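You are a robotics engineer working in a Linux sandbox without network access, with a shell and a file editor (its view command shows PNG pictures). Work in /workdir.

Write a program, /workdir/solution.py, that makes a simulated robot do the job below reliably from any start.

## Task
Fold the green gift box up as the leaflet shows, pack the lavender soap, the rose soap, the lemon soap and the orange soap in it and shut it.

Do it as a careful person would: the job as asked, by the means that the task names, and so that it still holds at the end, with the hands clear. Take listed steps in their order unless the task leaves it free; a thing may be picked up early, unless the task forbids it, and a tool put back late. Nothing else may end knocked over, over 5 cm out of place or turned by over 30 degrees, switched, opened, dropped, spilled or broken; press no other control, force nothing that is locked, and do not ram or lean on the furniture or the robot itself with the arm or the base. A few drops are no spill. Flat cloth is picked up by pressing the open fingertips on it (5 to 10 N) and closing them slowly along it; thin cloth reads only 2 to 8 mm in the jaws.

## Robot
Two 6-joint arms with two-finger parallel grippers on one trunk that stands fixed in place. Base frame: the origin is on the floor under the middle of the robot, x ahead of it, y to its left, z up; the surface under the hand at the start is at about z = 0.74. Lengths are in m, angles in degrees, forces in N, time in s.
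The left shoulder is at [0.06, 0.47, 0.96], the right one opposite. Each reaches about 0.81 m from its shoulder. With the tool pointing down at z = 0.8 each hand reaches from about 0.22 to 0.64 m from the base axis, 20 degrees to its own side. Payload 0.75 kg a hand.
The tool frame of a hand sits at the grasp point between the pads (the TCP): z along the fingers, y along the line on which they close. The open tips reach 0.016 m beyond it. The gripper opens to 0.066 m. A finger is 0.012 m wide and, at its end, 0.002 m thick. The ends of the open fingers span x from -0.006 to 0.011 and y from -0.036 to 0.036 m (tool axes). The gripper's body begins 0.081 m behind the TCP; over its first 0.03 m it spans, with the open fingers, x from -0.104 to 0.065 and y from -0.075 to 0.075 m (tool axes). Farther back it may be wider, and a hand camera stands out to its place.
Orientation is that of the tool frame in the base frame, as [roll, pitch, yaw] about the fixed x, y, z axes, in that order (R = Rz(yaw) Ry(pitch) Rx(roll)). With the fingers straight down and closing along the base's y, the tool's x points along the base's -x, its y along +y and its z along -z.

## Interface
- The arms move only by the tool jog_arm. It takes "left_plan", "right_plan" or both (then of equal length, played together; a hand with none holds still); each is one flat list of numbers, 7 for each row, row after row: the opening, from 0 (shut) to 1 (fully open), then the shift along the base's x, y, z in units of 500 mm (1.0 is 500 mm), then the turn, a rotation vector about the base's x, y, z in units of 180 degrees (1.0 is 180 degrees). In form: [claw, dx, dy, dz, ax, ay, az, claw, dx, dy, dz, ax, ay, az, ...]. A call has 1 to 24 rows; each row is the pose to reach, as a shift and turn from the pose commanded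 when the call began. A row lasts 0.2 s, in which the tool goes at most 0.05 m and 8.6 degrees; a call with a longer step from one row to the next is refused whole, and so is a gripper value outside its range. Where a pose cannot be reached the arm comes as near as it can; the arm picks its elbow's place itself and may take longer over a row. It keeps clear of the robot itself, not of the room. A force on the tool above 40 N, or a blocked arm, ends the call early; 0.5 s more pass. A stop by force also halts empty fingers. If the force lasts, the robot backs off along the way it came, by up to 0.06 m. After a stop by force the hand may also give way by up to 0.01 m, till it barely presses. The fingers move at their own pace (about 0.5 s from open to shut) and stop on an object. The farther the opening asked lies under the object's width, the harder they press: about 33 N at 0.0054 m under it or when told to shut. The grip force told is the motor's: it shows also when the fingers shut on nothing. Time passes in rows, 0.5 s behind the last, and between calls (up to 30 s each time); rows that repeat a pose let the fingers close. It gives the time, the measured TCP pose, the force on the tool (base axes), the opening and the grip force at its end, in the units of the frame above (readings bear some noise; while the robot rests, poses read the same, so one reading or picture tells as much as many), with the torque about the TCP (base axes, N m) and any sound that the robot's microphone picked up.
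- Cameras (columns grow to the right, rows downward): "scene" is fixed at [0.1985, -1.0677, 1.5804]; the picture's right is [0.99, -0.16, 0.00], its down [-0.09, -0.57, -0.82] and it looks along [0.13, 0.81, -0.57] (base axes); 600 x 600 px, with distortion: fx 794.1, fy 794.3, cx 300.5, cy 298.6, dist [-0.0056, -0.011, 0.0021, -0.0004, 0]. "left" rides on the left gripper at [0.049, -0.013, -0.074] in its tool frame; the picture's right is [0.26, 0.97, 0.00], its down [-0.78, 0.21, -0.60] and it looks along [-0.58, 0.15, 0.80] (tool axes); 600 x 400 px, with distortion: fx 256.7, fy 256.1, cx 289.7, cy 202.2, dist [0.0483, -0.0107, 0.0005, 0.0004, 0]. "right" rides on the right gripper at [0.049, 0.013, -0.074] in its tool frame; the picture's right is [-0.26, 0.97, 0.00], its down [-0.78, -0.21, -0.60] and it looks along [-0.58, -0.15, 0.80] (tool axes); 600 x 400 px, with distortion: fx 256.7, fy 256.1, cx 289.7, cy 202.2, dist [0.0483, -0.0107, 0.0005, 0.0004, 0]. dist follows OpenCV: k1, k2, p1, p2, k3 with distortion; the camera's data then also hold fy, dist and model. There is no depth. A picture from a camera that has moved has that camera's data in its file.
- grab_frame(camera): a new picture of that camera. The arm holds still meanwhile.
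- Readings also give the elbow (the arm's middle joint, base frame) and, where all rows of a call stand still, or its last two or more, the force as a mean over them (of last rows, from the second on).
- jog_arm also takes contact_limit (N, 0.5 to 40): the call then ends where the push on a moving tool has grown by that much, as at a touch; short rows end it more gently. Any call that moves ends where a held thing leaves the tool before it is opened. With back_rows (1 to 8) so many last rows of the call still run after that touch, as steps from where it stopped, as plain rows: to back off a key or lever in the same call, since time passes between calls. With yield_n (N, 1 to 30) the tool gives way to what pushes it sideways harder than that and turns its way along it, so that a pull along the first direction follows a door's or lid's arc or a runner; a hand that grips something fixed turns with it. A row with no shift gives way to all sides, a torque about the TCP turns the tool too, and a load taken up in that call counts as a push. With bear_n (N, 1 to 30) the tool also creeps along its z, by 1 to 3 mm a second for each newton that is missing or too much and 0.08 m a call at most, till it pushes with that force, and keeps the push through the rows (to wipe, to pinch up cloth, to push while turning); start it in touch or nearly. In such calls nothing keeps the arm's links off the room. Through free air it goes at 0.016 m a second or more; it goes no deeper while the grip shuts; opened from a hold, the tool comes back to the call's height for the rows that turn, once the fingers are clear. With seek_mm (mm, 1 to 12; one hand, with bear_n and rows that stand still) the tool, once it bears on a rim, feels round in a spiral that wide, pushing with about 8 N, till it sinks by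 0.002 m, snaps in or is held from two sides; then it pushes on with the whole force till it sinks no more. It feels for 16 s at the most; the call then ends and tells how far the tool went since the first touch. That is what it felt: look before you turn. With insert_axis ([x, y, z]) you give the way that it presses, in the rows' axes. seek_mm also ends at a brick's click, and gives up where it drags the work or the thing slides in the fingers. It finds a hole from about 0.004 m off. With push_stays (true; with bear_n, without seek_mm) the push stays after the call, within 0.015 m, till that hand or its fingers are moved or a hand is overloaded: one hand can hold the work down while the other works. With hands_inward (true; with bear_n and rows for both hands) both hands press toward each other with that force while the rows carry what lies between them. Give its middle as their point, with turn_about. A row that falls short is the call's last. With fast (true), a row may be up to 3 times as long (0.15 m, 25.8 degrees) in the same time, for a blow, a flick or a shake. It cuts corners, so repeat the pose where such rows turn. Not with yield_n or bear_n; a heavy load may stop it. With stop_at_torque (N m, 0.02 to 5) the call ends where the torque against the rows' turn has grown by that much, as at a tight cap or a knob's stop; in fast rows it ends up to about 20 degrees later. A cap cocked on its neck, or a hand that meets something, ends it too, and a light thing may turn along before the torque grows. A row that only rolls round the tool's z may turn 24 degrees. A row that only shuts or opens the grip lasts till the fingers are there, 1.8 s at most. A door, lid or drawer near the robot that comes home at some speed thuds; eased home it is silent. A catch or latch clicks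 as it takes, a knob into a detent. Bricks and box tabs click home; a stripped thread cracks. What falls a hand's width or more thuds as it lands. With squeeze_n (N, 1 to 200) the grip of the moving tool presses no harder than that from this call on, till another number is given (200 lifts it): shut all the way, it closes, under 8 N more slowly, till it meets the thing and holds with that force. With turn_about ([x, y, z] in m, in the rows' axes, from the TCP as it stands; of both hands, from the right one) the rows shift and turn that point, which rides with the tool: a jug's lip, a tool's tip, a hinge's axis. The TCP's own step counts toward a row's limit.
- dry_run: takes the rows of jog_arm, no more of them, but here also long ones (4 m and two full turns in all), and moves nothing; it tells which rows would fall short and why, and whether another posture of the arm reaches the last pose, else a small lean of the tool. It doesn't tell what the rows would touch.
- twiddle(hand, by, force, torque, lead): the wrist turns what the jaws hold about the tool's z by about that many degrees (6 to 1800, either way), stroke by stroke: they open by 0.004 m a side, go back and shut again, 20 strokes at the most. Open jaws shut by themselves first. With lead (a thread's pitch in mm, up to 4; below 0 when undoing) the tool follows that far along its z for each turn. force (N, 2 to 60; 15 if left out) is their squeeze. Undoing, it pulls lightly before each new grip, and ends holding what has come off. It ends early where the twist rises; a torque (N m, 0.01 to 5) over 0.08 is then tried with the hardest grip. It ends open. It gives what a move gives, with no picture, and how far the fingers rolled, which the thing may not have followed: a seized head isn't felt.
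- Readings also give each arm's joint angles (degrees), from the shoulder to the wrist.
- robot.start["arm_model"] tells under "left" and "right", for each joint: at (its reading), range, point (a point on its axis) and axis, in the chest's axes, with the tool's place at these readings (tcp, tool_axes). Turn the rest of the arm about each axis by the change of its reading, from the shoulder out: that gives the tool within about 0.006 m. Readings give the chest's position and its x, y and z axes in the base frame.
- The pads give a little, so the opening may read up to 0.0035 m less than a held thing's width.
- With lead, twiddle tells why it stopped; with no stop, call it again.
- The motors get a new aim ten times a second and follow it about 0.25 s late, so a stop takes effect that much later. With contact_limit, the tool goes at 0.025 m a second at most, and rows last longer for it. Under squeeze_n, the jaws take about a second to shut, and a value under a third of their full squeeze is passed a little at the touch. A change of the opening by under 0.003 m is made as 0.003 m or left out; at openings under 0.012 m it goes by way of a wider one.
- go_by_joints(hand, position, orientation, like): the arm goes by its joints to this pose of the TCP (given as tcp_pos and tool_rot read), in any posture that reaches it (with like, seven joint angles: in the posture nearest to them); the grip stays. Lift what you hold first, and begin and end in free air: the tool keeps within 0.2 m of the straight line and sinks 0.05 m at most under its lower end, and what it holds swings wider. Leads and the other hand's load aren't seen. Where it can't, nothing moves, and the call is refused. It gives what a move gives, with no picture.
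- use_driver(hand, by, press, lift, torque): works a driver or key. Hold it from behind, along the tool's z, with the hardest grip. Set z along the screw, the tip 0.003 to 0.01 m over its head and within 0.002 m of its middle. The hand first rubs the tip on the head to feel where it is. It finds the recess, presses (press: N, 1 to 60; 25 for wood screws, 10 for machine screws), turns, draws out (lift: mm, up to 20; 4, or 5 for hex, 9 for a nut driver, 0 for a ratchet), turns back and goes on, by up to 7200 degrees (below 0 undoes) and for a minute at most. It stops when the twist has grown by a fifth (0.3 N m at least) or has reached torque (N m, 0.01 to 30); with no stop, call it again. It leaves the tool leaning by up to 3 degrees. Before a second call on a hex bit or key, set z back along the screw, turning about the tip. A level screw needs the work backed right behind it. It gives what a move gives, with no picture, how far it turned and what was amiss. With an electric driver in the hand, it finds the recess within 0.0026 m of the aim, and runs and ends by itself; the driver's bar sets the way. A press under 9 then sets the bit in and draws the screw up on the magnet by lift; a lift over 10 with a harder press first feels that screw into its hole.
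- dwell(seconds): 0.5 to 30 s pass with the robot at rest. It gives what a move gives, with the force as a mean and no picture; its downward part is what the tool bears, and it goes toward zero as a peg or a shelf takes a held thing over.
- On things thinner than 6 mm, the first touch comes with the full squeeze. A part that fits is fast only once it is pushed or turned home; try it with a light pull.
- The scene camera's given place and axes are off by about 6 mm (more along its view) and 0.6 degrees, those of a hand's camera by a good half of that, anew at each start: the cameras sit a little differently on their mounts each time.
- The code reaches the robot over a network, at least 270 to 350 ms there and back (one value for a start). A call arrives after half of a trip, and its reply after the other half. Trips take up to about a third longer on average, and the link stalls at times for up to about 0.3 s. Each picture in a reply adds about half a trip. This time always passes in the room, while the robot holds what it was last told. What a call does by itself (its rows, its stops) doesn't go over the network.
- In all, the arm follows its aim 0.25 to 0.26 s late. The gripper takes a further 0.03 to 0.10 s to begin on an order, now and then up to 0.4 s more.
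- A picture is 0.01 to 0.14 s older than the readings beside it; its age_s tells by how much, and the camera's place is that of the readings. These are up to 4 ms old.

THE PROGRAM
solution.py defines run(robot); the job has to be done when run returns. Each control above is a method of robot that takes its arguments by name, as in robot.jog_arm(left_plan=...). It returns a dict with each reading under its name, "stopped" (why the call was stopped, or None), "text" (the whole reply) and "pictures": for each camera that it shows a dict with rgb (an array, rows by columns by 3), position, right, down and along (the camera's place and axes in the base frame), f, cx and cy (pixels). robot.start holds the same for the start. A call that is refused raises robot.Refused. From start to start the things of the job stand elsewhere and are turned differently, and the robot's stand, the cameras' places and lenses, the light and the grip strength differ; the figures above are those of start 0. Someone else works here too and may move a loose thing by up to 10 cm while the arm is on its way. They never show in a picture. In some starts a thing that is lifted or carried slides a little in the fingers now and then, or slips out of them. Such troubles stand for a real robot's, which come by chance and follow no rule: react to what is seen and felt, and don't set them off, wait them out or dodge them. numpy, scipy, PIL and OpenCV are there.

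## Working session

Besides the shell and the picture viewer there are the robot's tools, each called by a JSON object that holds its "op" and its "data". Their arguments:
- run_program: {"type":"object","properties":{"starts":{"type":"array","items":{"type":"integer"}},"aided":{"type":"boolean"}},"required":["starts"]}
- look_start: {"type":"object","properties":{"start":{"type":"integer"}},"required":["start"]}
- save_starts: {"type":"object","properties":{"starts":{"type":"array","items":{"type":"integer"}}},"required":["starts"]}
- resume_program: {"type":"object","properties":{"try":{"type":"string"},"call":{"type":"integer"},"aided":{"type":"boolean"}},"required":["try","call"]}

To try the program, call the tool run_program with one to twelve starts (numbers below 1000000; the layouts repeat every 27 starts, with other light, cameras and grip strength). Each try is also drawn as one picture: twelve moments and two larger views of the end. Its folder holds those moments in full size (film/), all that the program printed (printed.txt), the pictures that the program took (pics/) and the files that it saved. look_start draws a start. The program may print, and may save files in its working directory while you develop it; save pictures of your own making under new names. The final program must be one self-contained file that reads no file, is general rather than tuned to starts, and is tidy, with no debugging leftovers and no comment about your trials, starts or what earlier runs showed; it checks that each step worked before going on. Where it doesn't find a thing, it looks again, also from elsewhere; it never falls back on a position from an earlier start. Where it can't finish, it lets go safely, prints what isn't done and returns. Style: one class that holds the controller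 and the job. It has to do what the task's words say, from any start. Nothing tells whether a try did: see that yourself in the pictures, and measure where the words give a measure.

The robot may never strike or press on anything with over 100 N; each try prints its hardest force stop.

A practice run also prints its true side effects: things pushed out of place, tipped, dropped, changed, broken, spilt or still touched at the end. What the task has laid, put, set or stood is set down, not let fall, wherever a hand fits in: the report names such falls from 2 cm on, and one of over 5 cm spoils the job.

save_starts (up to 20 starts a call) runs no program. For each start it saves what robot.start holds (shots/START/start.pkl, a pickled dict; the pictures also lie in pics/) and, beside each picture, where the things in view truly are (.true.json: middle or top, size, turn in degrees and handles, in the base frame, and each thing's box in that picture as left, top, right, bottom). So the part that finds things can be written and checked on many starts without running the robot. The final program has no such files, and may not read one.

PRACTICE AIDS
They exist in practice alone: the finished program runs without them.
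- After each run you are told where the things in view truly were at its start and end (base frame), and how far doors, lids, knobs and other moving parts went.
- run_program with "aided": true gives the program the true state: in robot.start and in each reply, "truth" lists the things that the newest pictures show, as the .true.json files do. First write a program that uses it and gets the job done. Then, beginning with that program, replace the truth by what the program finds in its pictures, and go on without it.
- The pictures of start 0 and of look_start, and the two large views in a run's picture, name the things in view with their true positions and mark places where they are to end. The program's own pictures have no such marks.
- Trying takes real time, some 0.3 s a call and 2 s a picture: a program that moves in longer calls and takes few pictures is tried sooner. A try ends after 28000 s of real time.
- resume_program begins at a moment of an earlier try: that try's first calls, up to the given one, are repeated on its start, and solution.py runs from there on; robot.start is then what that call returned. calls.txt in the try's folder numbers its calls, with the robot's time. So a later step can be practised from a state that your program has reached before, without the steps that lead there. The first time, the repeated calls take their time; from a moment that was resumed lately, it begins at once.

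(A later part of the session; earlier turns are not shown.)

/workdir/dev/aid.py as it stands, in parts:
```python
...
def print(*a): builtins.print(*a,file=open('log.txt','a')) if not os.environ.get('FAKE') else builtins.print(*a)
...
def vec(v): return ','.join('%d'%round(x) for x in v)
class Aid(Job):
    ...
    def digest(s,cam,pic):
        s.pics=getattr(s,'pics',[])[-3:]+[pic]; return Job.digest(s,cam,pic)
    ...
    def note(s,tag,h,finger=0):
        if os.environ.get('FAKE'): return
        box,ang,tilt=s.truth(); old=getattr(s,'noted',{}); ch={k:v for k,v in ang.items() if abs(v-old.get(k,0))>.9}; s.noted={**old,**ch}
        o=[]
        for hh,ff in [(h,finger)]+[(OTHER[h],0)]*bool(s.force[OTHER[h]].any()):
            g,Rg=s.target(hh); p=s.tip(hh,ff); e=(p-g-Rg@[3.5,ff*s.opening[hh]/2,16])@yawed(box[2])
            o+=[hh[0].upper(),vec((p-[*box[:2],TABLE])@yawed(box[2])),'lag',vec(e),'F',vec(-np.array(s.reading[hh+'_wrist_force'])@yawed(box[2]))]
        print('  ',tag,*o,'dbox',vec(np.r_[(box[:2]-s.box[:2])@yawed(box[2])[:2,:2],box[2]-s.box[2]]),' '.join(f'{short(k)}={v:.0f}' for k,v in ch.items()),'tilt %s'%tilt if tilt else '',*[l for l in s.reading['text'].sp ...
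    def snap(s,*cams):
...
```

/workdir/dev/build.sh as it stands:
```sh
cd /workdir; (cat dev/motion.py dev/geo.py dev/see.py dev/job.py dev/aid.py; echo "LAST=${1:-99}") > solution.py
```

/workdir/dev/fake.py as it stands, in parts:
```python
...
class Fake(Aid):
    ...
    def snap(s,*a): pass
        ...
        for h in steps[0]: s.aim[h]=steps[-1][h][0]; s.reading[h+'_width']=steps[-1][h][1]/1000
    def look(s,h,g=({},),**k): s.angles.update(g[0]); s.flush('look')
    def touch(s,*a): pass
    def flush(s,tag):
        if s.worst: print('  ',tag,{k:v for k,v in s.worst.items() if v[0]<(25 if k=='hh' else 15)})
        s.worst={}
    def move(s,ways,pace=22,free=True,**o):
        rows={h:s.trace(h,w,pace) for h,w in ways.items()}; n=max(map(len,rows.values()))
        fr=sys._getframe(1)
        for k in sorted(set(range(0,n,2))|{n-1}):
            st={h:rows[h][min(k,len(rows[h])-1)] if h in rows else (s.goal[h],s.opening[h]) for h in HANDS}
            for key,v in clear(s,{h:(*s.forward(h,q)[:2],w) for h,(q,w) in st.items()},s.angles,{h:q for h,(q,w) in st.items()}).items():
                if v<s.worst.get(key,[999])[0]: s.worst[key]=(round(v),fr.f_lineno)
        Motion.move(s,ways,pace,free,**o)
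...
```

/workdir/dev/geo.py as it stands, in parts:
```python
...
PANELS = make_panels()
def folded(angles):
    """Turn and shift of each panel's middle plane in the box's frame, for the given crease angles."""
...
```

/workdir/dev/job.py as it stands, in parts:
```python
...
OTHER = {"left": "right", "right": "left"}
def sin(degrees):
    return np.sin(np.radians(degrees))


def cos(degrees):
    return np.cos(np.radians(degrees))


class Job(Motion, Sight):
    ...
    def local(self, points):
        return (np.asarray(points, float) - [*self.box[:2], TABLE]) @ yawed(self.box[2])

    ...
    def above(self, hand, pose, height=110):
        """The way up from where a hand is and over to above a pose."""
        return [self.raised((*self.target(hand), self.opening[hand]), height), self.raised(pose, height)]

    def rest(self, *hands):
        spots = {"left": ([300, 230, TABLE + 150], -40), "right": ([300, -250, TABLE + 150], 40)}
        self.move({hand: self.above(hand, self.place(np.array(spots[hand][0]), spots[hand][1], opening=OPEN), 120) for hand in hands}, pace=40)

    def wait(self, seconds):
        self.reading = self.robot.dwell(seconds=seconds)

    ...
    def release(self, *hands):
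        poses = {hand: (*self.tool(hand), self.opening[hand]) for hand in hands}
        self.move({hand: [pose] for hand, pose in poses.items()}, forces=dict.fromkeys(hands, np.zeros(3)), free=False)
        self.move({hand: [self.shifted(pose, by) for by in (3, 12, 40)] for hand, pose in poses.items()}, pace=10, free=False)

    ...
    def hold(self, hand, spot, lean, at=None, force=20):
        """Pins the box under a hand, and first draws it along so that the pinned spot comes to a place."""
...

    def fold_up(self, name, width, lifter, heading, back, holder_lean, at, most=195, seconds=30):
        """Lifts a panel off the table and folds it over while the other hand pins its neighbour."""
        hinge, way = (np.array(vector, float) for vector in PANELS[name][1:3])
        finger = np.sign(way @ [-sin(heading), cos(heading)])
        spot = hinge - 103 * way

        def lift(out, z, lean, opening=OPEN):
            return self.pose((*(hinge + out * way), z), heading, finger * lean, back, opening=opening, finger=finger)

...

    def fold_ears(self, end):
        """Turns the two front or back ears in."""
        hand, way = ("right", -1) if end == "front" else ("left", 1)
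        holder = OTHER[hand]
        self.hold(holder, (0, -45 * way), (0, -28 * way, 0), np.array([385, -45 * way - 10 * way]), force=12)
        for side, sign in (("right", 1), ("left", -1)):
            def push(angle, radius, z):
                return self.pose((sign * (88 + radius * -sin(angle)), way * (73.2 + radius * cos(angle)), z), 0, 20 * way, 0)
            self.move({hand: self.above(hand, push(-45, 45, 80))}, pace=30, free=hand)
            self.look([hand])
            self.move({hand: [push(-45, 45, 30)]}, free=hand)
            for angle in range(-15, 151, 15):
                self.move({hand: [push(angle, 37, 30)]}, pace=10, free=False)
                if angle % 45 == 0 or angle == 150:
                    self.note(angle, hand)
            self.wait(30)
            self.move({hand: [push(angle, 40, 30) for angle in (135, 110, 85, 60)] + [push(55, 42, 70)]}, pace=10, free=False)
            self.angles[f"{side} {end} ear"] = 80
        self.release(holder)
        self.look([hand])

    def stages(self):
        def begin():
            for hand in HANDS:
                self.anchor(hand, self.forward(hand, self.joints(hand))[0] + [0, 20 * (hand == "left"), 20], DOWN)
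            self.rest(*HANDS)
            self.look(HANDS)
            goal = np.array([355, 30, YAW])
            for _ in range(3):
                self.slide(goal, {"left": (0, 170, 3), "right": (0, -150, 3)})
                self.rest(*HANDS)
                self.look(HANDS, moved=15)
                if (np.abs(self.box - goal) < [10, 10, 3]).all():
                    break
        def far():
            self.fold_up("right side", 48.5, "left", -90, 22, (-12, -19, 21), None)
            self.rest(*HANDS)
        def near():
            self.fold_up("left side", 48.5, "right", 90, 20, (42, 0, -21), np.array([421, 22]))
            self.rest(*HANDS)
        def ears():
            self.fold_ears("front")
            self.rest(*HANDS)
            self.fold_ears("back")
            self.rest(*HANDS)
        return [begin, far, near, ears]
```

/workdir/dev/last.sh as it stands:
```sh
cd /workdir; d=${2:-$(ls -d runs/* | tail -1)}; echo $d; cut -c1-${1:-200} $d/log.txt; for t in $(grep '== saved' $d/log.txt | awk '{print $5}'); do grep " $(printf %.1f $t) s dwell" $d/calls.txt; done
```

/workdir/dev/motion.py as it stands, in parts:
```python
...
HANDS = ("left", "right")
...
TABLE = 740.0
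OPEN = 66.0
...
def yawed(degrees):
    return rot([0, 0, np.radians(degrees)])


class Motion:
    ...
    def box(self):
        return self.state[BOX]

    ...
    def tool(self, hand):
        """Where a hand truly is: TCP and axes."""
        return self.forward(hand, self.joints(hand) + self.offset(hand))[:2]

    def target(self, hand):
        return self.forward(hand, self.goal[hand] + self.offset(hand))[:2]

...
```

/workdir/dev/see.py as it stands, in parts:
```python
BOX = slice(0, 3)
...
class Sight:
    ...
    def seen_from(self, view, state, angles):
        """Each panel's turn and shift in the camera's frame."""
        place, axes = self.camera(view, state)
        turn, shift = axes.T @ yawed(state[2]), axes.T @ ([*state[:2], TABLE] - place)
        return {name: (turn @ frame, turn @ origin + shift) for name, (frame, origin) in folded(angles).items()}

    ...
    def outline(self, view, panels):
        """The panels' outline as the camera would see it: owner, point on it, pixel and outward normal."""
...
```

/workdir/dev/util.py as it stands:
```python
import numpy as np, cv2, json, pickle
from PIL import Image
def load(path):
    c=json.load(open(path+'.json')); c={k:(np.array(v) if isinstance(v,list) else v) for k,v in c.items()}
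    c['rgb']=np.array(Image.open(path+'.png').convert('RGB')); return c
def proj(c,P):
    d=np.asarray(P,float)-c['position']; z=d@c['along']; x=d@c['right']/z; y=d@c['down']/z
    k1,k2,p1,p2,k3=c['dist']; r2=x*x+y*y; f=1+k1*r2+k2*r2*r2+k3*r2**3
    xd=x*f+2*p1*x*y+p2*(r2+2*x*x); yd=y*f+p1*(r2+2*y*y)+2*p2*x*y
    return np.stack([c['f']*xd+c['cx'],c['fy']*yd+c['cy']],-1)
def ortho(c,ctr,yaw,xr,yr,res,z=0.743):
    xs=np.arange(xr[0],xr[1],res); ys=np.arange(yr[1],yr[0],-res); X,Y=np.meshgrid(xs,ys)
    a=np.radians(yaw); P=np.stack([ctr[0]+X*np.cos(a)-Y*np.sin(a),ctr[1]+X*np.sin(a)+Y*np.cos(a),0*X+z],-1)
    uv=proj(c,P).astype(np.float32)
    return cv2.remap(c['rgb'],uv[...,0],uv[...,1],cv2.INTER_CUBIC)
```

```bash
cd /workdir
python3 - <<'E'
s=open('dev/job.py').read()
a=s.index("    def fold_up(self"); b=s.index("    def fold_ears(self")
s=s[:a]+'''    def spot(self, name, point):
        """Where a point of the blank is now, in the box's frame."""
        frame, shift = folded(self.angles)[name]
        return frame @ [*point, 0] + shift

    def beside(self, name, heading, back):
        """Poses of a fingertip by their distance out from a crease, their height and their lean away from it."""
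        hinge, way = (np.array(vector, float) for vector in PANELS[name][1:3])
        outer = np.sign(way @ [-sin(heading), cos(heading)])

        def pose(out, z, lean, opening=0):
            return self.pose((*(hinge + out * way), z), heading, outer * lean, back, opening=opening + 4, finger=-outer)[:2] + (opening,)
        return pose

    def pry(self, creases, width, lifter, pose, force):
        """Drags the free edge of flat panels up by friction until their creases keep it off the table."""
        hinge, way = (np.array(vector, float) for vector in PANELS[creases[0]][1:3])
        holder, down = OTHER[lifter], np.array([0, 0, -1.0])
        self.move({lifter: self.above(lifter, pose(width + 10, 50, 0)) + [pose(width + 10, 50, 0)]}, pace=30)
        self.look([lifter])
        for _ in range(4):
            out = yawed(self.box[2]) @ [*way, 0]
            self.move({lifter: [pose(width + 8, 8, 0)]}, pace=12, free=lifter)
            self.move({lifter: [pose(width + 5, 0, 0), pose(width, 0, 0)]}, pace=4, free=False, forces={lifter: 2 * down})
            self.note("at edge", lifter)
            self.move({}, free=False, forces={lifter: 2 * down - force * out, holder: 20 * down + 0.6 * force * out})
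            self.note("preload", lifter)
            for angle in (7, 14, 21):
                self.move({lifter: [pose(width * cos(angle), width * sin(angle), angle / 4)]}, pace=4, free=False)
                self.note(angle, lifter)
            self.move({}, free=False, forces={lifter: 0 * down, holder: 20 * down})
            self.move({lifter: [pose(width + 9, 0.55 * width, 5), pose(width + 9, 30, 5)]}, pace=12, free=False)
            self.look([lifter], [dict.fromkeys(creases, angle / len(creases)) for angle in (5, 20)], moved=5)
            if self.spot(creases[-1], hinge + width * way)[2] > 4.5:
                return
        raise RuntimeError(f"the {creases[0]} does not come off the table")

    def fold_up(self, name, width, lifter, heading, back, holder_lean, at, most, seconds=20):
        """Lifts a panel off the table and folds it over while the other hand pins its neighbour."""
        hinge, way = (np.array(vector, float) for vector in PANELS[name][1:3])
        pose, holder = self.beside(name, heading, back), OTHER[lifter]
        self.hold(holder, hinge - 95 * way, holder_lean, at)
        self.pry([name], width, lifter, pose, 16)
        self.move({lifter: [pose(width + 8, 8, 8)]}, pace=12, free=lifter)
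        self.move({lifter: [pose(width + 5, -2, 8), pose(width - 9, -2, 8)]}, pace=5, free=False)
        self.note("under", lifter)
        for angle, radius in ((10, 0.7), (25, 0.62), (45, 0.55), (70, 0.55), (95, 0.6)):
            self.move({lifter: [pose(radius * width * cos(angle), radius * width * sin(angle), 8 + angle / 6)]}, pace=6, free=False)
            self.note(angle, lifter)
        radius = 0.62 * width
        arc = [pose(radius * cos(angle), 1.5 + radius * sin(angle), 24) for angle in np.linspace(115, most, 5)]
        for step in arc:
            self.move({lifter: [step]}, pace=8, free=False)
            self.note("arc", lifter)
        self.wait(seconds)
        self.note("held", lifter)
        self.move({lifter: arc[-2::-1] + [pose(5, radius + 5, 20), pose(22, width - 5, 15), pose(25, width + 30, 8)]}, pace=10, free=False)
        self.release(holder)
        self.look([lifter], [{name: angle} for angle in (85, 45, 10)])

    def fold_front(self):
        """Raises the front wall, and rolls the wall top and the inner wall over the ears until the tabs are home."""
        pose, creases = self.beside("front wall", 0, 0), ["front wall", "wall top", "inner wall"]
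        self.hold("left", (0, 30), (0, 28, 0), np.array([385, 30]))
        self.pry(creases, 101.5, "right", pose, 10)
        self.move({"right": [pose(110, 8, 8)]}, pace=12, free="right")
        self.move({"right": [pose(107, -2, 8), pose(92, -2, 8)]}, pace=5, free=False)
        self.note("under", "right")
        for out, z, lean in ((85, 12, 14), (76, 26, 20), (58, 33, 26), (40, 36, 32), (20, 38, 35), (0, 40, 35), (-10, 40, 35)):
            self.move({"right": [pose(out, z, lean)]}, pace=8, free=False)
            self.note((out, z), "right")
        self.wait(10)
        self.snap("scene", "right")
        self.move({"right": [pose(0, 44, 35), pose(2, 60, 35), pose(0, 78, 35)]}, pace=8, free=False)
        self.note("up", "right")
        for turn, lean in ((30, 35), (55, 35), (75, 35), (95, 33), (115, 28), (135, 22), (150, 14), (165, 6), (180, 0)):
            out = -6.75 * sin(turn / 2) - 33 * sin(turn) + 1.5 * cos(turn)
            z = 49.75 + 6.75 * cos(turn / 2) + 33 * cos(turn) + 1.5 * sin(turn)
            gap = min(OPEN, max(1.5 - out, 40 * (turn < 80)) / cos(lean))
            ahead = 4 * min(turn / 90, 1)
            self.move({"right": [pose(out - 2 - ahead, z - ahead * sin(turn) * 2, lean, gap)]}, pace=8, free=False)
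            self.note((turn, round(gap), round(self.reading["right_width"] * 1000)), "right")
        self.move({"right": [pose(-5, 14, 0, 0)]}, pace=8, free=False)
        self.note(("pinch", round(self.reading["right_width"] * 1000, 1)), "right")
        self.snap("scene", "right")
        self.move({"right": [pose(-20, 14, 0, 30), pose(-20, 90, 0, 30)]}, pace=10, free=False)
        self.release("left")
        self.angles.update(dict.fromkeys(creases + ["left side", "right side", "left front ear", "right front ear"], 90))
        self.look(HANDS)

'''+s[b:]
s=s.replace('''self.fold_up("right side", 48.5, "left", -90, 22, (-12, -19, 21), None)''','''self.fold_up("right side", 48.5, "left", -90, 22, (-12, -19, 21), None, 168)''')
s=s.replace('''np.array([421, 22]))''','''np.array([413, 22]), 168)''')
s=s.replace('''        return [begin, far, near, ears]''','''        def front():
            self.fold_front()
            self.rest(*HANDS)
        return [begin, far, near, ears, front]''')
s=s.replace("            self.wait(30)\n            self.move({hand: [push(angle, 40, 30)","            self.wait(15)\n            self.move({hand: [push(angle, 40, 30)")
open('dev/job.py','w').write(s)
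s=open('dev/fake.py').read()
s=s.replace("n=max(map(len,rows.values()))","n=max(map(len,rows.values()),default=1)").replace("s.angles.update(g[0]); s.flush('look')","s.angles.update(g[0]); s.flush('look')")
open('dev/fake.py','w').write(s)
E
sh dev/build.sh; python3 dev/fake.py far 2>&1 | tail -30
```

```text
== far
   look {}
   look {}
   look {'hh': (21, 162)}
   end {}
== near
   look {'lbody': (14, 101)}
   look {'rplat': (6, 137)}
   look {'hh': (17, 158), 'rplat': (0, 149)}
   end {}
== ears
   look {}
   look {}
   look {}
   look {}
   look {}
   look {'lplat': (7, 206)}
   end {}
== front
   look {}
   look {}
   look {'hh': (3, 186)}
   end {'hh': (6, 53)}
```

```bash
cd /workdir; sed -i 's/self.hold("left", (0, 30), (0, 28, 0), np.array(\[385, 30\]))/self.hold("left", (-5, 35), (0, 38, 0), np.array([385, 35]))/; s/np.array(\[413, 22\]), 168)/np.array([436, 22]), 168)/' dev/job.py; sh dev/build.sh; python3 dev/fake.py near 2>&1 | grep -v '{}'
```

```text
== near
   look {'lbody': (14, 101)}
   look {'hh': (17, 158)}
== ears
   look {'lplat': (7, 206)}
== front
   look {'hh': (24, 186)}
```

{"op": "resume_program", "data": {"try": "runs/029_start7", "call": 25, "aided": true}}

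```text
start 7: the program ran to its end; ended at 210 s after 79 calls; force stops 0; side effects: wr gift is still touched; picture: runs/030_start7/film.png
truly, at the start (base frame, m): green gift box middle [0.328, 0.01, 0.741], turned -23.0 degrees; lavender soap middle [0.302, -0.336, 0.749], turned -40.0 degrees; green gift box inside top [0.329, 0.012, 0.743], turned -23.0 degrees; rose soap middle [0.541, -0.19, 0.749], turned -144.0 degrees; lemon soap middle [0.372, -0.245, 0.749], turned -47.0 degrees; orange soap middle [0.435, -0.343, 0.749], turned -50.0 degrees; green gift box left side middle [0.227, 0.054, 0.741], turned to 0.0 degrees (shut 90.0, open 0.0); green gift box front wall middle [0.288, -0.082, 0.741], turned to -0.0 degrees (shut 90.0, open 0.0); green gift box wall top middle [0.278, -0.108, 0.741], turned to -0.0 degrees (shut 90.0, open 0.0); green gift box back wall middle [0.368, 0.103, 0.741], turned to -0.0 degrees (shut 90.0, open 0.0); green gift box inner wall middle [0.267, -0.132, 0.741], turned to 0.0 degrees (shut 90.0, open 0.0); green gift box right side middle [0.43, -0.034, 0.741], turned to 0.0 degrees (shut 90.0, open 0.0); green gift box left back ear middle [0.267, 0.146, 0.741], turned to 0.0 degrees (shut 90.0, open 0.0); green gift box right front ear middle [0.389, -0.128, 0.741], turned to -0.0 degrees (shut 90.0, open 0.0); green gift box right back ear middle [0.47, 0.058, 0.741], turned to 0.0 degrees (shut 90.0, open 0.0); green gift box lid middle [0.406, 0.19, 0.741], turned to 0.0 degrees (shut 90.0, open 0.0)
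truly, at the end (base frame, m): green gift box middle [0.406, 0.014, 0.741], turned 10.0 degrees; lavender soap middle [0.302, -0.336, 0.749], turned -40.0 degrees; green gift box inside top [0.406, 0.016, 0.743], turned 10.0 degrees; rose soap middle [0.541, -0.19, 0.749], turned -144.0 degrees; lemon soap middle [0.372, -0.245, 0.749], turned -47.0 degrees; orange soap middle [0.435, -0.343, 0.749], turned -50.0 degrees; green gift box back wall middle [0.389, 0.113, 0.742], turned to 0.0 degrees (shut 90.0, open 0.0); green gift box right front ear middle [0.532, -0.068, 0.742], turned to 0.5 degrees (shut 90.0, open 0.0); green gift box left side middle [0.297, -0.005, 0.746], turned to 9.7 degrees (shut 90.0, open 0.0); green gift box left back ear middle [0.28, 0.094, 0.746], turned to 0.1 degrees (shut 90.0, open 0.0); green gift box right side middle [0.515, 0.033, 0.742], turned to 0.5 degrees (shut 90.0, open 0.0); green gift box right back ear middle [0.498, 0.131, 0.742], turned to 0.1 degrees (shut 90.0, open 0.0); green gift box front wall middle [0.423, -0.085, 0.742], turned to 0.0 degrees (shut 90.0, open 0.0); green gift box lid middle [0.373, 0.207, 0.742], turned to -0.0 degrees (shut 90.0, open 0.0); green gift box wall top middle [0.428, -0.112, 0.742], turned to -0.1 degrees (shut 90.0, open 0.0); green gift box inner wall middle [0.432, -0.139, 0.742], turned to 0.1 degrees (shut 90.0, open 0.0)
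truly, parts that move: green gift box left side turns from 90 (shut) to 0 (open) degrees: 0 at the start, 0 to 32.3 on the way, 9.7 at the end; green gift box front wall turns from 90 (shut) to 0 (open) degrees: -0 at the start, -0 to 0.1 on the way, 0 at the end; green gift box wall top turns from 90 (shut) to 0 (open) degrees: -0 at the start, -0.1 to -0 on the way, -0.1 at the end; green gift box back wall turns from 90 (shut) to 0 (open) degrees: -0 at the start, -0 to -0 on the way, 0 at the end; green gift box inner wall turns from 90 (shut) to 0 (open) degrees: 0 at the start, 0 to 0.1 on the way, 0.1 at the end; green gift box right side turns from 90 (shut) to 0 (open) degrees: 0 at the start, 0 to 5.7 on the way, 0.5 at the end; green gift box left back ear turns from 90 (shut) to 0 (open) degrees: 0 at the start, 0 to 0.1 on the way, 0.1 at the end; green gift box right front ear turns from 90 (shut) to 0 (open) degrees: -0 at the start, -0 to 0.8 on the way, 0.5 at the end
```

```bash
cd /workdir; sh dev/last.sh 150
```

```text
runs/030_start7
== far
LOOK 4 358,30,5 err 3,-1,0 n 155 wrong 0.08 est  | true  
   at edge L 143,0,4 lag 4,0,2 F -14,10,2 R -10,2,5 lag -2,0,1 F -2,0,-29 dbox -3,1,0  
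   preload L 136,0,3 lag -4,1,1 F -29,11,-10 R -10,2,5 lag -1,0,0 F 14,3,-19 dbox -3,1,0  
   7 L 136,0,3 lag -6,2,-4 F -9,-5,-5 R -6,2,5 lag -1,0,0 F 13,3,-18 dbox -6,1,0  
   14 L 135,3,4 lag -9,7,-10 F -7,-9,-3 R -3,1,5 lag -1,0,0 F 12,3,-18 dbox -9,2,1  
   21 L 135,3,9 lag -8,7,-10 F -6,-9,-3 R -2,2,5 lag 0,0,1 F 12,2,-18 dbox -9,2,1 rs=6 
LOOK 5 352,30,6 err 4,-1,0 n 299 wrong 0.04 est rs=8 | true  
   under L 136,-1,3 lag 4,0,3 F -14,12,5 R -1,1,5 lag 0,0,1 F -5,-6,-30 dbox -4,2,0 rs=0 
   10 L 126,-1,9 lag 1,0,2 F -7,9,4 R -1,1,5 lag 0,0,1 F -6,-6,-29 dbox -4,2,0  
   25 L 119,-3,17 lag -1,-1,3 F 1,-1,3 R -1,1,5 lag 0,0,1 F -5,-7,-28 dbox -4,2,0  
   45 L 111,-2,23 lag 0,0,3 F 8,-8,0 R -1,1,5 lag 0,-1,0 F -5,-6,-29 dbox -4,2,0  
   70 L 102,-2,25 lag 0,0,-1 F 11,-11,-2 R -1,1,5 lag 0,-1,0 F -6,-5,-29 dbox -4,2,0  
   95 L 90,-1,29 lag 1,0,-1 F 11,-9,-2 R -1,1,5 lag 0,-1,0 F -5,-5,-29 dbox -4,2,0  
   arc L 80,-1,29 lag 0,0,-1 F -12,11,4 R -1,1,5 lag 0,-1,0 F -4,-5,-28 dbox -4,2,0  
   arc L 74,-1,26 lag 1,0,0 F -12,11,5 R -1,1,5 lag 0,-1,0 F -4,-5,-30 dbox -4,2,0  
   arc L 69,-1,20 lag 1,1,-1 F -12,11,5 R -1,1,6 lag 0,0,1 F -5,-5,-29 dbox -4,2,0  
   arc L 66,-1,16 lag 1,0,1 F -8,9,3 R -1,2,6 lag 0,0,1 F -5,-4,-29 dbox -4,2,0  
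   arc L 61,-2,7 lag -1,-1,-1 F -2,2,-3 R -1,2,6 lag 0,0,1 F -4,-5,-29 dbox -4,2,0  
   held L 62,-3,6 lag -1,-1,-2 F -1,-2,-6 R -1,1,5 lag 0,0,1 F -2,-2,-29 dbox -4,2,0  
LOOK 6 349,30,6 err 1,-1,0 n 213 wrong 0.15 est rs=10 | true  
== saved 2 t 112.9
== near
LOOK 7 418,17,10 err 2,1,0 n 176 wrong 0.03 est  | true  
   at edge R -140,3,2 lag -6,3,0 F 12,11,-11 L 11,-1,4 lag 0,-1,0 F -1,1,-28 dbox -2,0,0  
   preload R -134,2,3 lag 4,6,2 F 20,0,1 L 6,0,5 lag -2,3,0 F -14,4,-22 dbox 0,2,-1 ls=1 
   7 R -133,3,11 lag 4,7,4 F 9,-9,4 L 6,0,4 lag -2,4,0 F -17,7,-28 dbox 1,3,-1 ls=11 
   14 R -130,2,20 lag 6,6,6 F 8,-8,2 L 6,0,4 lag -2,3,0 F -16,7,-28 dbox 1,3,-1 ls=21 
   21 R -126,3,28 lag 9,7,10 F 9,-7,1 L 6,1,4 lag -2,4,-1 F -16,6,-28 dbox 1,3,-1 ls=32 
LOOK 8 418,17,10 err 4,6,-2 n 0 wrong 0.08 est ls=20 | true ls=25 
   under R -134,1,3 lag -5,3,3 F 13,12,-10 L 7,1,4 lag -1,0,-1 F 4,-3,-20 dbox 1,-1,-1 ls=-0 
   10 R -134,2,4 lag -8,4,-3 F 7,1,3 L 8,1,4 lag 3,1,0 F 2,-3,-20 dbox 4,0,-1 ls=2 
   25 R -134,2,10 lag -11,4,-4 F 3,-5,4 L 8,1,4 lag 5,2,0 F 1,-3,-19 dbox 7,1,0 ls=9 
   45 R -132,2,15 lag -14,5,-5 F 3,-7,4 L 7,1,5 lag 9,4,0 F -1,-2,-18 dbox 11,2,0 ls=15 
   70 R -131,3,20 lag -17,7,-6 F 6,-7,2 L 6,2,4 lag 14,6,0 F -2,-2,-18 dbox 17,4,0 ls=21 
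   95 R -112,-5,27 lag -5,0,-2 F -2,-3,3 L 4,3,4 lag 16,7,-1 F -3,-3,-18 dbox 21,4,0 ls=10 
   arc R -97,-3,30 lag 0,2,1 F 6,6,-2 L 4,3,4 lag 16,7,-1 F -1,-4,-18 dbox 21,4,0  
   arc R -91,-5,25 lag 0,-1,0 F 6,7,-3 L 4,3,4 lag 16,7,-1 F -3,-4,-18 dbox 21,4,0  
   arc R -86,-4,21 lag 0,0,0 F 6,6,-3 L 4,3,4 lag 16,7,-1 F -2,-3,-19 dbox 21,4,0  
   arc R -82,-4,15 lag 0,0,0 F 6,5,-4 L 5,2,4 lag 17,7,0 F -2,-3,-18 dbox 21,4,0  
   arc R -80,-4,7 lag 0,1,-1 F 5,6,-2 L 5,2,4 lag 17,7,0 F -2,-3,-20 dbox 21,4,0  
   held R -76,-3,7 lag 3,1,-2 F 2,1,-1 L 5,2,4 lag 16,7,0 F -4,-2,-19 dbox 21,4,0  
LOOK 9 433,23,10 err -5,-2,0 n 246 wrong 0.03 est ls=31 | true ls=10 
== saved 3 t 195.0
== ears
LOOK 10 406,17,11 err 0,3,1 n 216 wrong 0.13 est  | true ls=10 
Traceback (most recent call last):
  File "solution.py", line 699, in run
    try: f()
         ~^^
  File "solution.py", line 646, in ears
    self.fold_ears("front")
    ~~~~~~~~~~~~~~^^^^^^^^^
  File "solution.py", line 615, in fold_ears
    self.move({hand: [push(-45, 45, 30)]}, free=hand)
    ~~~~~~~~~^^^^^^^^^^^^^^^^^^^^^^^^^^^^^^^^^^^^^^^^
  File "solution.py", line 119, in move
    plans.update({hand: self.trace(hand, way, pace) for hand, way in ways.items()})
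                        ~~~~~~~~~~^^^^^^^^^^^^^^^^^
  File "solution.py", line 111, in trace
    raise RuntimeError(f"the {hand} hand does not reach {to.round()}")
RuntimeError: the right hand does not reach [548. -69. 785.]

59 112.9 s dwell
96 195.0 s dwell
```

```bash
cd /workdir; cat dev/mont.py dev/t1.py; ls runs/030_start7/pics/*.png | xargs -n1 basename | tr '\n' ' '; sed -n 1,200p runs/030_start7/calls.txt | sed -n '68,82p' | cut -c1-160
```

```text
import sys; sys.path.insert(0,'dev')
from util import *
import glob
T=[]; r=0.004
for s in range(27):
    c=load(glob.glob(f'shots/{s}/pics/*scene.png')[0][:-4])
    im=ortho(c,(0,0),0,(0.05,0.85),(-0.6,0.55),r,0.74).copy()
    im=np.clip(im*(140/np.percentile(im[im>0],70)),0,255).astype(np.uint8)
    for x in (0.2,0.4,0.53): cv2.line(im,(int((x-.05)/r),0),(int((x-.05)/r),400),(255,0,0) if x!=.53 else (0,0,255),1)
    for y in (0,-.4): cv2.line(im,(0,int((.55-y)/r)),(400,int((.55-y)/r)),(255,0,0),1)
    cv2.putText(im,str(s),(2,14),0,.5,(255,255,0),1); T.append(im)
Image.fromarray(np.vstack([np.hstack(T[i:i+9]) for i in (0,9,18)])).save('dev/v.png')
import pickle,types,sys,glob,time
for f in ('motion','geo','see'): exec(open(f'dev/{f}.py').read())
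np.set_printoptions(precision=1,suppress=True,linewidth=200)
class S(Motion,Sight): pass
s=S(types.SimpleNamespace(start=pickle.load(open('shots/0/start.pkl','rb'))))
s.state=np.zeros(33); s.doubt=np.diag(SPREAD**2); s.angles={}
Q=float(sys.argv[1]); FEEL=int(sys.argv[2])
for f in sorted(glob.glob('runs/026_start0/v*.pkl')):
    d=pickle.load(open(f,'rb')); s.reading=d['read']; h=d['cam']; t=time.time()
    if d['tag']=='low': continue
    s.state[BOX]=d['truth'][0]; s.doubt[BOX]=0; s.doubt[:,BOX]=0; s.doubt[BOX,BOX]=np.diag([100,100,9.])
    s.doubt[OFFSET[h],OFFSET[h]]+=np.eye(6)*Q**2
    v=s.digest(h,d['pic']); s.state,s.doubt,_,n=s.fit([v],{}); z=''
    if d['tag']=='press':
        p,R,_=s.forward(h,s.joints(h)+np.radians(s.state[OFFSET[h]])); w=s.reading[h+'_width']*500
        c=min(([x,k*(w+y),16] for x in(-1,8) for k in(1,-1) for y in (0,2)),key=lambda c:(R@c)[2]); L=(p+R@c-[*s.state[:2],0])@yawed(s.state[2])
        top=TABLE+3*(abs(L[0])<135 and -178<L[1]<307); z='z %.1f'%(L[2]-top)
        if FEEL: s.feel(h,c,top)
    if d['tag']!='high' or '-v' in sys.argv: print(f[-7:-4],h[0],d['tag'],n,len(v['edges']),'box',s.state[BOX]-d['truth'][0],'off',s.state[OFFSET[h]],'mnt',s.state[MOUNT[h]],z,'%.1fs'%(time.time()-t))
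039_left.png 050_left.png 072_left.png 075_scene.png 086_right.png 097_right.png 117_right.png 120_scene.png 130_right.png 68 131.8 s jog_arm
69 133.6 s jog_arm
70 135.5 s jog_arm
71 136.7 s jog_arm
72 138.2 s jog_arm
73 139.7 s jog_arm
74 141.5 s jog_arm
75 143.0 s jog_arm
76 143.3 s grab_frame
77 145.2 s jog_arm
78 147.3 s jog_arm
79 148.5 s jog_arm
80 149.8 s jog_arm
81 151.1 s jog_arm
82 152.5 s jog_arm
```

```bash
cd /workdir; cat > dev/ov.py <<'E'
"""overlay of saved looks: python3 dev/ov.py RUN n n ... (red: truth with fitted offsets, yellow: fit, dots: edges)"""
import pickle,types,sys,glob,os
from PIL import Image
os.environ['FAKE']='1'
for f in ('motion','geo','see'): exec(open(f'dev/{f}.py').read())
np.set_printoptions(precision=1,suppress=True,linewidth=200)
class S(Motion,Sight):
    def grab(s,c): return s.digest(c,s.queue.pop(0))
def load(run,n):
    d=pickle.load(open(glob.glob(f'runs/{run}*/v{int(n):03d}.pkl')[0],'rb')); st=int(glob.glob(f'runs/{run}*')[0].split('start')[1])
    s=S(types.SimpleNamespace(start=pickle.load(open(f'shots/{st%27}/start.pkl','rb')))); s.reading=d['read']
    s.state,s.doubt,s.angles=[x.copy() for x in d['pre']]; s.queue=list(d['pics'][-len(d['cams']):]); return s,d
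if __name__=='__main__':
  T=[]
  for n in sys.argv[2:]:
    s,d=load(sys.argv[1],n); s.look(d['cams'],d['guesses'],**d['k']); print(n,s.box-d['truth'][0],{k:round(s.angles[k]) for k in d['guesses'][0]},s.agreed,round(s.wrong,2))
    for c,p in zip(d['cams'],d['pics'][-len(d['cams']):]):
        v=s.digest(c,p); im=p['rgb'].copy(); im=np.clip(im*(220/np.percentile(im,95)),0,255).astype(np.uint8)
        K=np.array([[p['f'],0,p['cx']],[0,p['fy'],p['cy']],[0,0,1]]); tr=s.state.copy(); tr[BOX]=d['truth'][0]
        for px,col in ((s.outline(v,s.seen_from(v,tr,d['truth'][1]))[2],(255,0,0)),(s.outline(v,s.seen_from(v,s.state,s.angles))[2],(255,255,0)),(v['edges'],(0,255,255))):
            if len(px):
                for x,y in cv2.projectPoints(np.c_[px/p['f'],np.ones(len(px))],np.zeros(3),np.zeros(3),K,np.array(p['dist'],float))[0][:,0]:
                    if abs(x)<2e3 and abs(y)<2e3: cv2.circle(im,(int(round(x)),int(round(y))),1,col,-1)
        T.append(cv2.resize(im,(600,400)))
  T+=[0*T[0]]*(len(T)%2 if len(T)>1 else 0)
  Image.fromarray(np.vstack([np.hstack(T[i:i+2]) for i in range(0,len(T),2)])).save('dev/v.png')
E
python3 dev/ov.py 030 5 7 8 9
```

```text
5 [ 3.6 -1.5  0.3] {'right side': 8} 299 0.04
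7 [2.4 0.8 0.1] {} 176 0.03
8 [ 3.7  6.  -1.8] {'left side': 20} 0 0.08
9 [-4.8 -1.6  0.4] {'left side': 31} 246 0.03
```

View /workdir/dev/v.png

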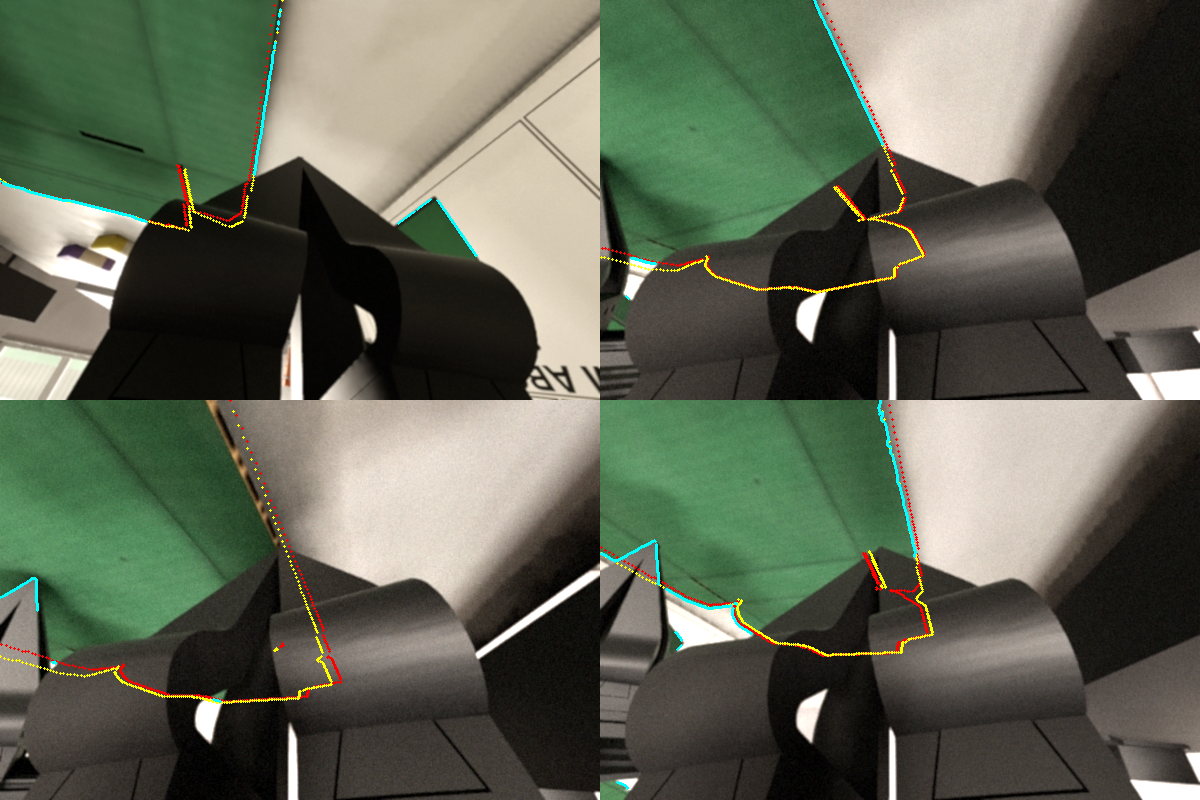

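```bash
cd /workdir
python3 - <<'E'
s=open('dev/job.py').read()
a=s.index("    def beside(self"); b=s.index("    def fold_ears(self")
s=s[:a]+'''    def beside(self, name, hand, heading, back):
        """For work at a crease: poses of the outer fingertip by its distance out from the crease, its height and its
        lean away from it; and where that fingertip is in the same terms."""
        hinge, way = (np.array(vector, float) for vector in PANELS[name][1:3])
        outer = np.sign(way @ [-sin(heading), cos(heading)])

        def pose(out, z, lean, opening=OPEN, finger=1):
            return self.pose((*(hinge + out * way), z), heading, outer * lean, back, opening=opening, finger=finger * outer)

        def where(finger=1):
            tip = self.local(self.tip(hand, finger * outer))
            return np.array([(tip[:2] - hinge) @ way, tip[2] - 4.5 * abs(sin(back))])
        return pose, where

    def pry(self, name, width, lifter, pose, where, force, height):
        """Drags the free edge of a flat panel up by friction, so far that its crease keeps it off the table."""
        holder, up = OTHER[lifter], np.array([0, 0, 1.0])
        for _ in range(4):
            self.move({lifter: self.above(lifter, pose(width + 10, 50, 6), 50) + [pose(width + 10, 50, 6)]}, pace=30)
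            self.look([lifter])
            out = yawed(self.box[2]) @ [*PANELS[name][2], 0]
            self.move({lifter: [pose(width + 8, 8, 6)]}, pace=12, free=lifter)
            self.move({lifter: [pose(width + 5, 0, 6), pose(width, 0, 6)]}, pace=4, free=False, forces={lifter: -2 * up})
            self.move({}, free=False, forces={lifter: -3 * up - force * out, holder: -20 * up + 0.5 * force * out})
            self.note("preload", lifter, where)
            edge, top = where(), 0
            if abs(edge[0] - width) < 12:
                self.box[:2] += (edge[0] - width) * out[:2]
                for z in np.arange(1, 10) * height / 4:
                    angle = np.degrees(np.arcsin(min(z, top + height / 3) / width))
                    along, across = cos(angle) * out + sin(angle) * up, cos(angle) * up - sin(angle) * out
                    self.move({lifter: [pose(width * cos(angle), z, 6 + angle / 4)]}, pace=4, free=False, forces={lifter: 90 / width * across - force * along})
                    self.note(round(z), lifter, where)
                    tip = where() - [0, min(edge[1], 2)]
                    if np.linalg.norm(tip) < 0.85 * width - 3:
                        break
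                    top = tip[1]
                    if top > height:
                        break
            clear = max(where()[1], top) + 6
            self.move({lifter: [pose(width + 12, clear, 14)]}, pace=10, free=False, forces={lifter: 0 * up, holder: -20 * up})
            if top > 0.75 * height:
                return
        raise RuntimeError(f"the {name} does not come off the table")

    def fold_up(self, name, width, lifter, heading, back, holder_lean, at, most, seconds=20):
        """Lifts a panel off the table and folds it over while the other hand pins its neighbour."""
        hinge, way = (np.array(vector, float) for vector in PANELS[name][1:3])
        (pose, where), holder = self.beside(name, lifter, heading, back), OTHER[lifter]
        self.hold(holder, hinge - 103 * way, holder_lean, at)
        self.pry(name, width, lifter, pose, where, 16, 0.4 * width)
        self.move({lifter: [pose(width + 9, 8, 14), pose(width + 6, -2, 14), pose(width - 11, -2, 16)]}, pace=6, free=False)
        self.note("under", lifter, where)
        low = [(width - 22, 3), (width - 30, 9), (width - 38, 14), (3, 0.42 * width), (-6, 0.46 * width)]
        self.move({lifter: [pose(out, z, lean) for (out, z), lean in zip(low, (17, 20, 23, 26, 29))]}, pace=6, free=False)
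        self.note("up", lifter, where)
        radius = 0.62 * width
        arc = [pose(radius * cos(angle), 1.5 + radius * sin(angle), min(36, angle / 4), max(45, 100 - angle / 3)) for angle in np.linspace(120, most, 4)]
        self.move({lifter: arc}, pace=6, free=False)
        self.note("arc", lifter, where)
        self.wait(seconds)
        self.note("held", lifter, where)
        self.move({lifter: arc[-2::-1] + [pose(0, radius + 5, 26), pose(22, width - 5, 20), pose(25, width + 30, 14)]}, pace=10, free=False)
        self.release(holder)
        self.look([lifter], [{name: angle} for angle in (85, 45, 10)])

    def fold_front(self):
        """Raises the front wall, and rolls the wall top and the inner wall over the ears until the tabs are home."""
        (pose, where), creases = self.beside("front wall", "right", 0, 0), ["front wall", "wall top", "inner wall"]
        self.hold("left", (-5, 35), (0, 38, 0), np.array([385, 35]))
        self.pry("front wall", 101.5, "right", pose, where, 10, 35)
        self.move({"right": [pose(112, 8, 20), pose(108, -2, 20), pose(90, -2, 22)]}, pace=6, free=False)
        self.note("under", "right", where)
        for out, z, lean in ((82, 12, 26), (72, 26, 32), (56, 33, 36), (38, 36, 38), (20, 38, 36), (0, 40, 30), (-12, 40, 25)):
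            self.move({"right": [pose(out, z, lean)]}, pace=8, free=False)
            self.note((out, z), "right", where)
        self.wait(10)
        self.snap("scene", "right")
        self.move({"right": [pose(20, 45, 30), pose(55, 55, 30), pose(75, 80, 30), pose(80, 110, 35), pose(80, 110, 35, 0), pose(80, 60, 35, 0)]}, pace=14, free=False)
        self.note("out", "right", where)
        for angle in (50, 65, 80):
            self.move({"right": [pose(84 * cos(angle), 84 * sin(angle), 35, 0)]}, pace=8, free=False)
            self.note(angle, "right", where)
        for turn, lean in ((5, 35), (30, 35), (55, 35), (75, 35), (95, 33), (115, 28), (135, 22), (150, 14), (165, 6), (180, 0)):
            out = -6.75 * sin(turn / 2) - 33 * sin(turn) + 1.5 * cos(turn)
            z = 49.75 + 6.75 * cos(turn / 2) + 33 * cos(turn) + 1.5 * sin(turn)
            gap = min(OPEN, max(1.5 - out, 40 * (10 < turn < 80)) / cos(lean))
            ahead = 4 * min(turn / 90, 1)
            self.move({"right": [pose(out - ahead, z - ahead * sin(turn) * 2, lean, gap, -1)]}, pace=8, free=False)
            self.note((turn, round(gap), round(self.reading["right_width"] * 1000)), "right", lambda: where(-1))
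        self.move({"right": [pose(-5, 14, 0, 0)]}, pace=8, free=False)
        self.note(("pinch", round(self.reading["right_width"] * 1000, 1)), "right", where)
        self.snap("scene", "right")
        self.move({"right": [pose(12, 14, 0, 30), pose(12, 90, 0, 30)]}, pace=10, free=False)
        self.release("left")
        self.angles.update(dict.fromkeys(creases + ["left side", "right side", "left front ear", "right front ear"], 90))
        self.look(HANDS)

'''+s[b:]
s=s.replace("np.array([436, 22]), 168)","np.array([424, 22]), 168)")
s=s.replace("np.array([385, -45 * way - 10 * way])","np.array([372, -45 * way - 10 * way])")
open('dev/job.py','w').write(s)
s=open('dev/aid.py').read()
a=s.index("        o=[]\n"); b=s.index("        print('  ',tag,*o")
s=s[:a]+'''        g,Rg=s.target(h); p,R=s.tool(h); o=[h[0].upper(),vec(finger()) if finger else vec((s.tip(h)-[*box[:2],TABLE])@yawed(box[2])),'lag',vec((p-g)@yawed(box[2]))]
        if s.force[OTHER[h]].any(): o+=['H',vec((s.tip(OTHER[h])-[*box[:2],TABLE])@yawed(box[2]))]
        F=[np.linalg.norm(s.reading[k+'_wrist_force']) for k in HANDS]
        if max(F)>33: o+=['F',vec(F)]
'''+s[b:]
open('dev/aid.py','w').write(s)
s=open('dev/fake.py').read()
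open('dev/fake.py','w').write(s)
E
sh dev/build.sh; python3 dev/fake.py far 2>&1 | grep -v '{}'
```

```text
== far
   end {'hh': (19, 53)}
== near
   look {'lbody': (14, 101)}
   look {'hh': (20, 169)}
== ears
   look {'lplat': (5, 219)}
== front
   look {'hh': (24, 199)}
```

{"op": "resume_program", "data": {"try": "runs/029_start7", "call": 25, "aided": true}}

```text
start 7: the program ran to its end; ended at 467 s after 198 calls; force stops 0; side effects: none; picture: runs/031_start7/film.png
truly, at the start (base frame, m): green gift box middle [0.328, 0.01, 0.741], turned -23.0 degrees; lavender soap middle [0.302, -0.336, 0.749], turned -40.0 degrees; green gift box inside top [0.329, 0.012, 0.743], turned -23.0 degrees; rose soap middle [0.541, -0.19, 0.749], turned -144.0 degrees; lemon soap middle [0.372, -0.245, 0.749], turned -47.0 degrees; orange soap middle [0.435, -0.343, 0.749], turned -50.0 degrees; green gift box left side middle [0.227, 0.054, 0.741], turned to 0.0 degrees (shut 90.0, open 0.0); green gift box front wall middle [0.288, -0.082, 0.741], turned to -0.0 degrees (shut 90.0, open 0.0); green gift box wall top middle [0.278, -0.108, 0.741], turned to -0.0 degrees (shut 90.0, open 0.0); green gift box back wall middle [0.368, 0.103, 0.741], turned to -0.0 degrees (shut 90.0, open 0.0); green gift box inner wall middle [0.267, -0.132, 0.741], turned to 0.0 degrees (shut 90.0, open 0.0); green gift box right side middle [0.43, -0.034, 0.741], turned to 0.0 degrees (shut 90.0, open 0.0); green gift box left back ear middle [0.267, 0.146, 0.741], turned to 0.0 degrees (shut 90.0, open 0.0); green gift box right front ear middle [0.389, -0.128, 0.741], turned to -0.0 degrees (shut 90.0, open 0.0); green gift box right back ear middle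 [0.47, 0.058, 0.741], turned to 0.0 degrees (shut 90.0, open 0.0); green gift box lid middle [0.406, 0.19, 0.741], turned to 0.0 degrees (shut 90.0, open 0.0)
truly, at the end (base frame, m): green gift box middle [0.391, -0.009, 0.742], turned 4.0 degrees; lavender soap middle [0.302, -0.336, 0.749], turned -40.0 degrees; green gift box inside top [0.391, -0.008, 0.743], turned 4.0 degrees; rose soap middle [0.541, -0.19, 0.749], turned -144.0 degrees; lemon soap middle [0.372, -0.245, 0.749], turned -47.0 degrees; orange soap middle [0.435, -0.343, 0.749], turned -50.0 degrees; green gift box left lid wing middle [0.276, 0.181, 0.742], turned to 0.1 degrees (shut 90.0, open 0.0); green gift box lid flap middle [0.369, 0.277, 0.742], turned to 0.0 degrees (shut 90.0, open 0.0); green gift box lid middle [0.376, 0.186, 0.742], turned to -0.0 degrees (shut 90.0, open 0.0); green gift box left front ear middle [0.309, -0.119, 0.765], turned to -0.5 degrees (shut 90.0, open 0.0); green gift box left back ear middle [0.296, 0.084, 0.766], turned to 4.2 degrees (shut 90.0, open 0.0); green gift box inner wall middle [0.402, -0.147, 0.77], turned to 0.2 degrees (shut 90.0, open 0.0); green gift box wall top middle [0.401, -0.135, 0.746], turned to 63.7 degrees (shut 90.0, open 0.0); green gift box back wall middle [0.383, 0.091, 0.742], turned to 0.0 degrees (shut 90.0, open 0.0); green gift box front wall middle [0.399, -0.11, 0.742], turned to 1.1 degrees (shut 90.0, open 0.0); green gift box right back ear middle [0.473, 0.097, 0.765], turned to 1.2 degrees (shut 90.0, open 0.0)
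truly, parts that move: green gift box left side turns from 90 (shut) to 0 (open) degrees: 0 at the start, 0 to 137.6 on the way, 81.9 at the end; green gift box front wall turns from 90 (shut) to 0 (open) degrees: -0 at the start, -7.3 to 2.3 on the way, 1.1 at the end; green gift box wall top turns from 90 (shut) to 0 (open) degrees: -0 at the start, -0.2 to 120.4 on the way, 63.7 at the end; green gift box back wall turns from 90 (shut) to 0 (open) degrees: -0 at the start, -9.6 to 1.9 on the way, 0 at the end; green gift box inner wall turns from 90 (shut) to 0 (open) degrees: 0 at the start, -1.1 to 14 on the way, 0.2 at the end; green gift box right side turns from 90 (shut) to 0 (open) degrees: 0 at the start, 0 to 136.9 on the way, 81.4 at the end; green gift box left back ear turns from 90 (shut) to 0 (open) degrees: 0 at the start, -6.5 to 15.4 on the way, 4.2 at the end; green gift box right front ear turns from 90 (shut) to 0 (open) degrees: -0 at the start, -5 to 15.6 on the way, 0.5 at the end
```

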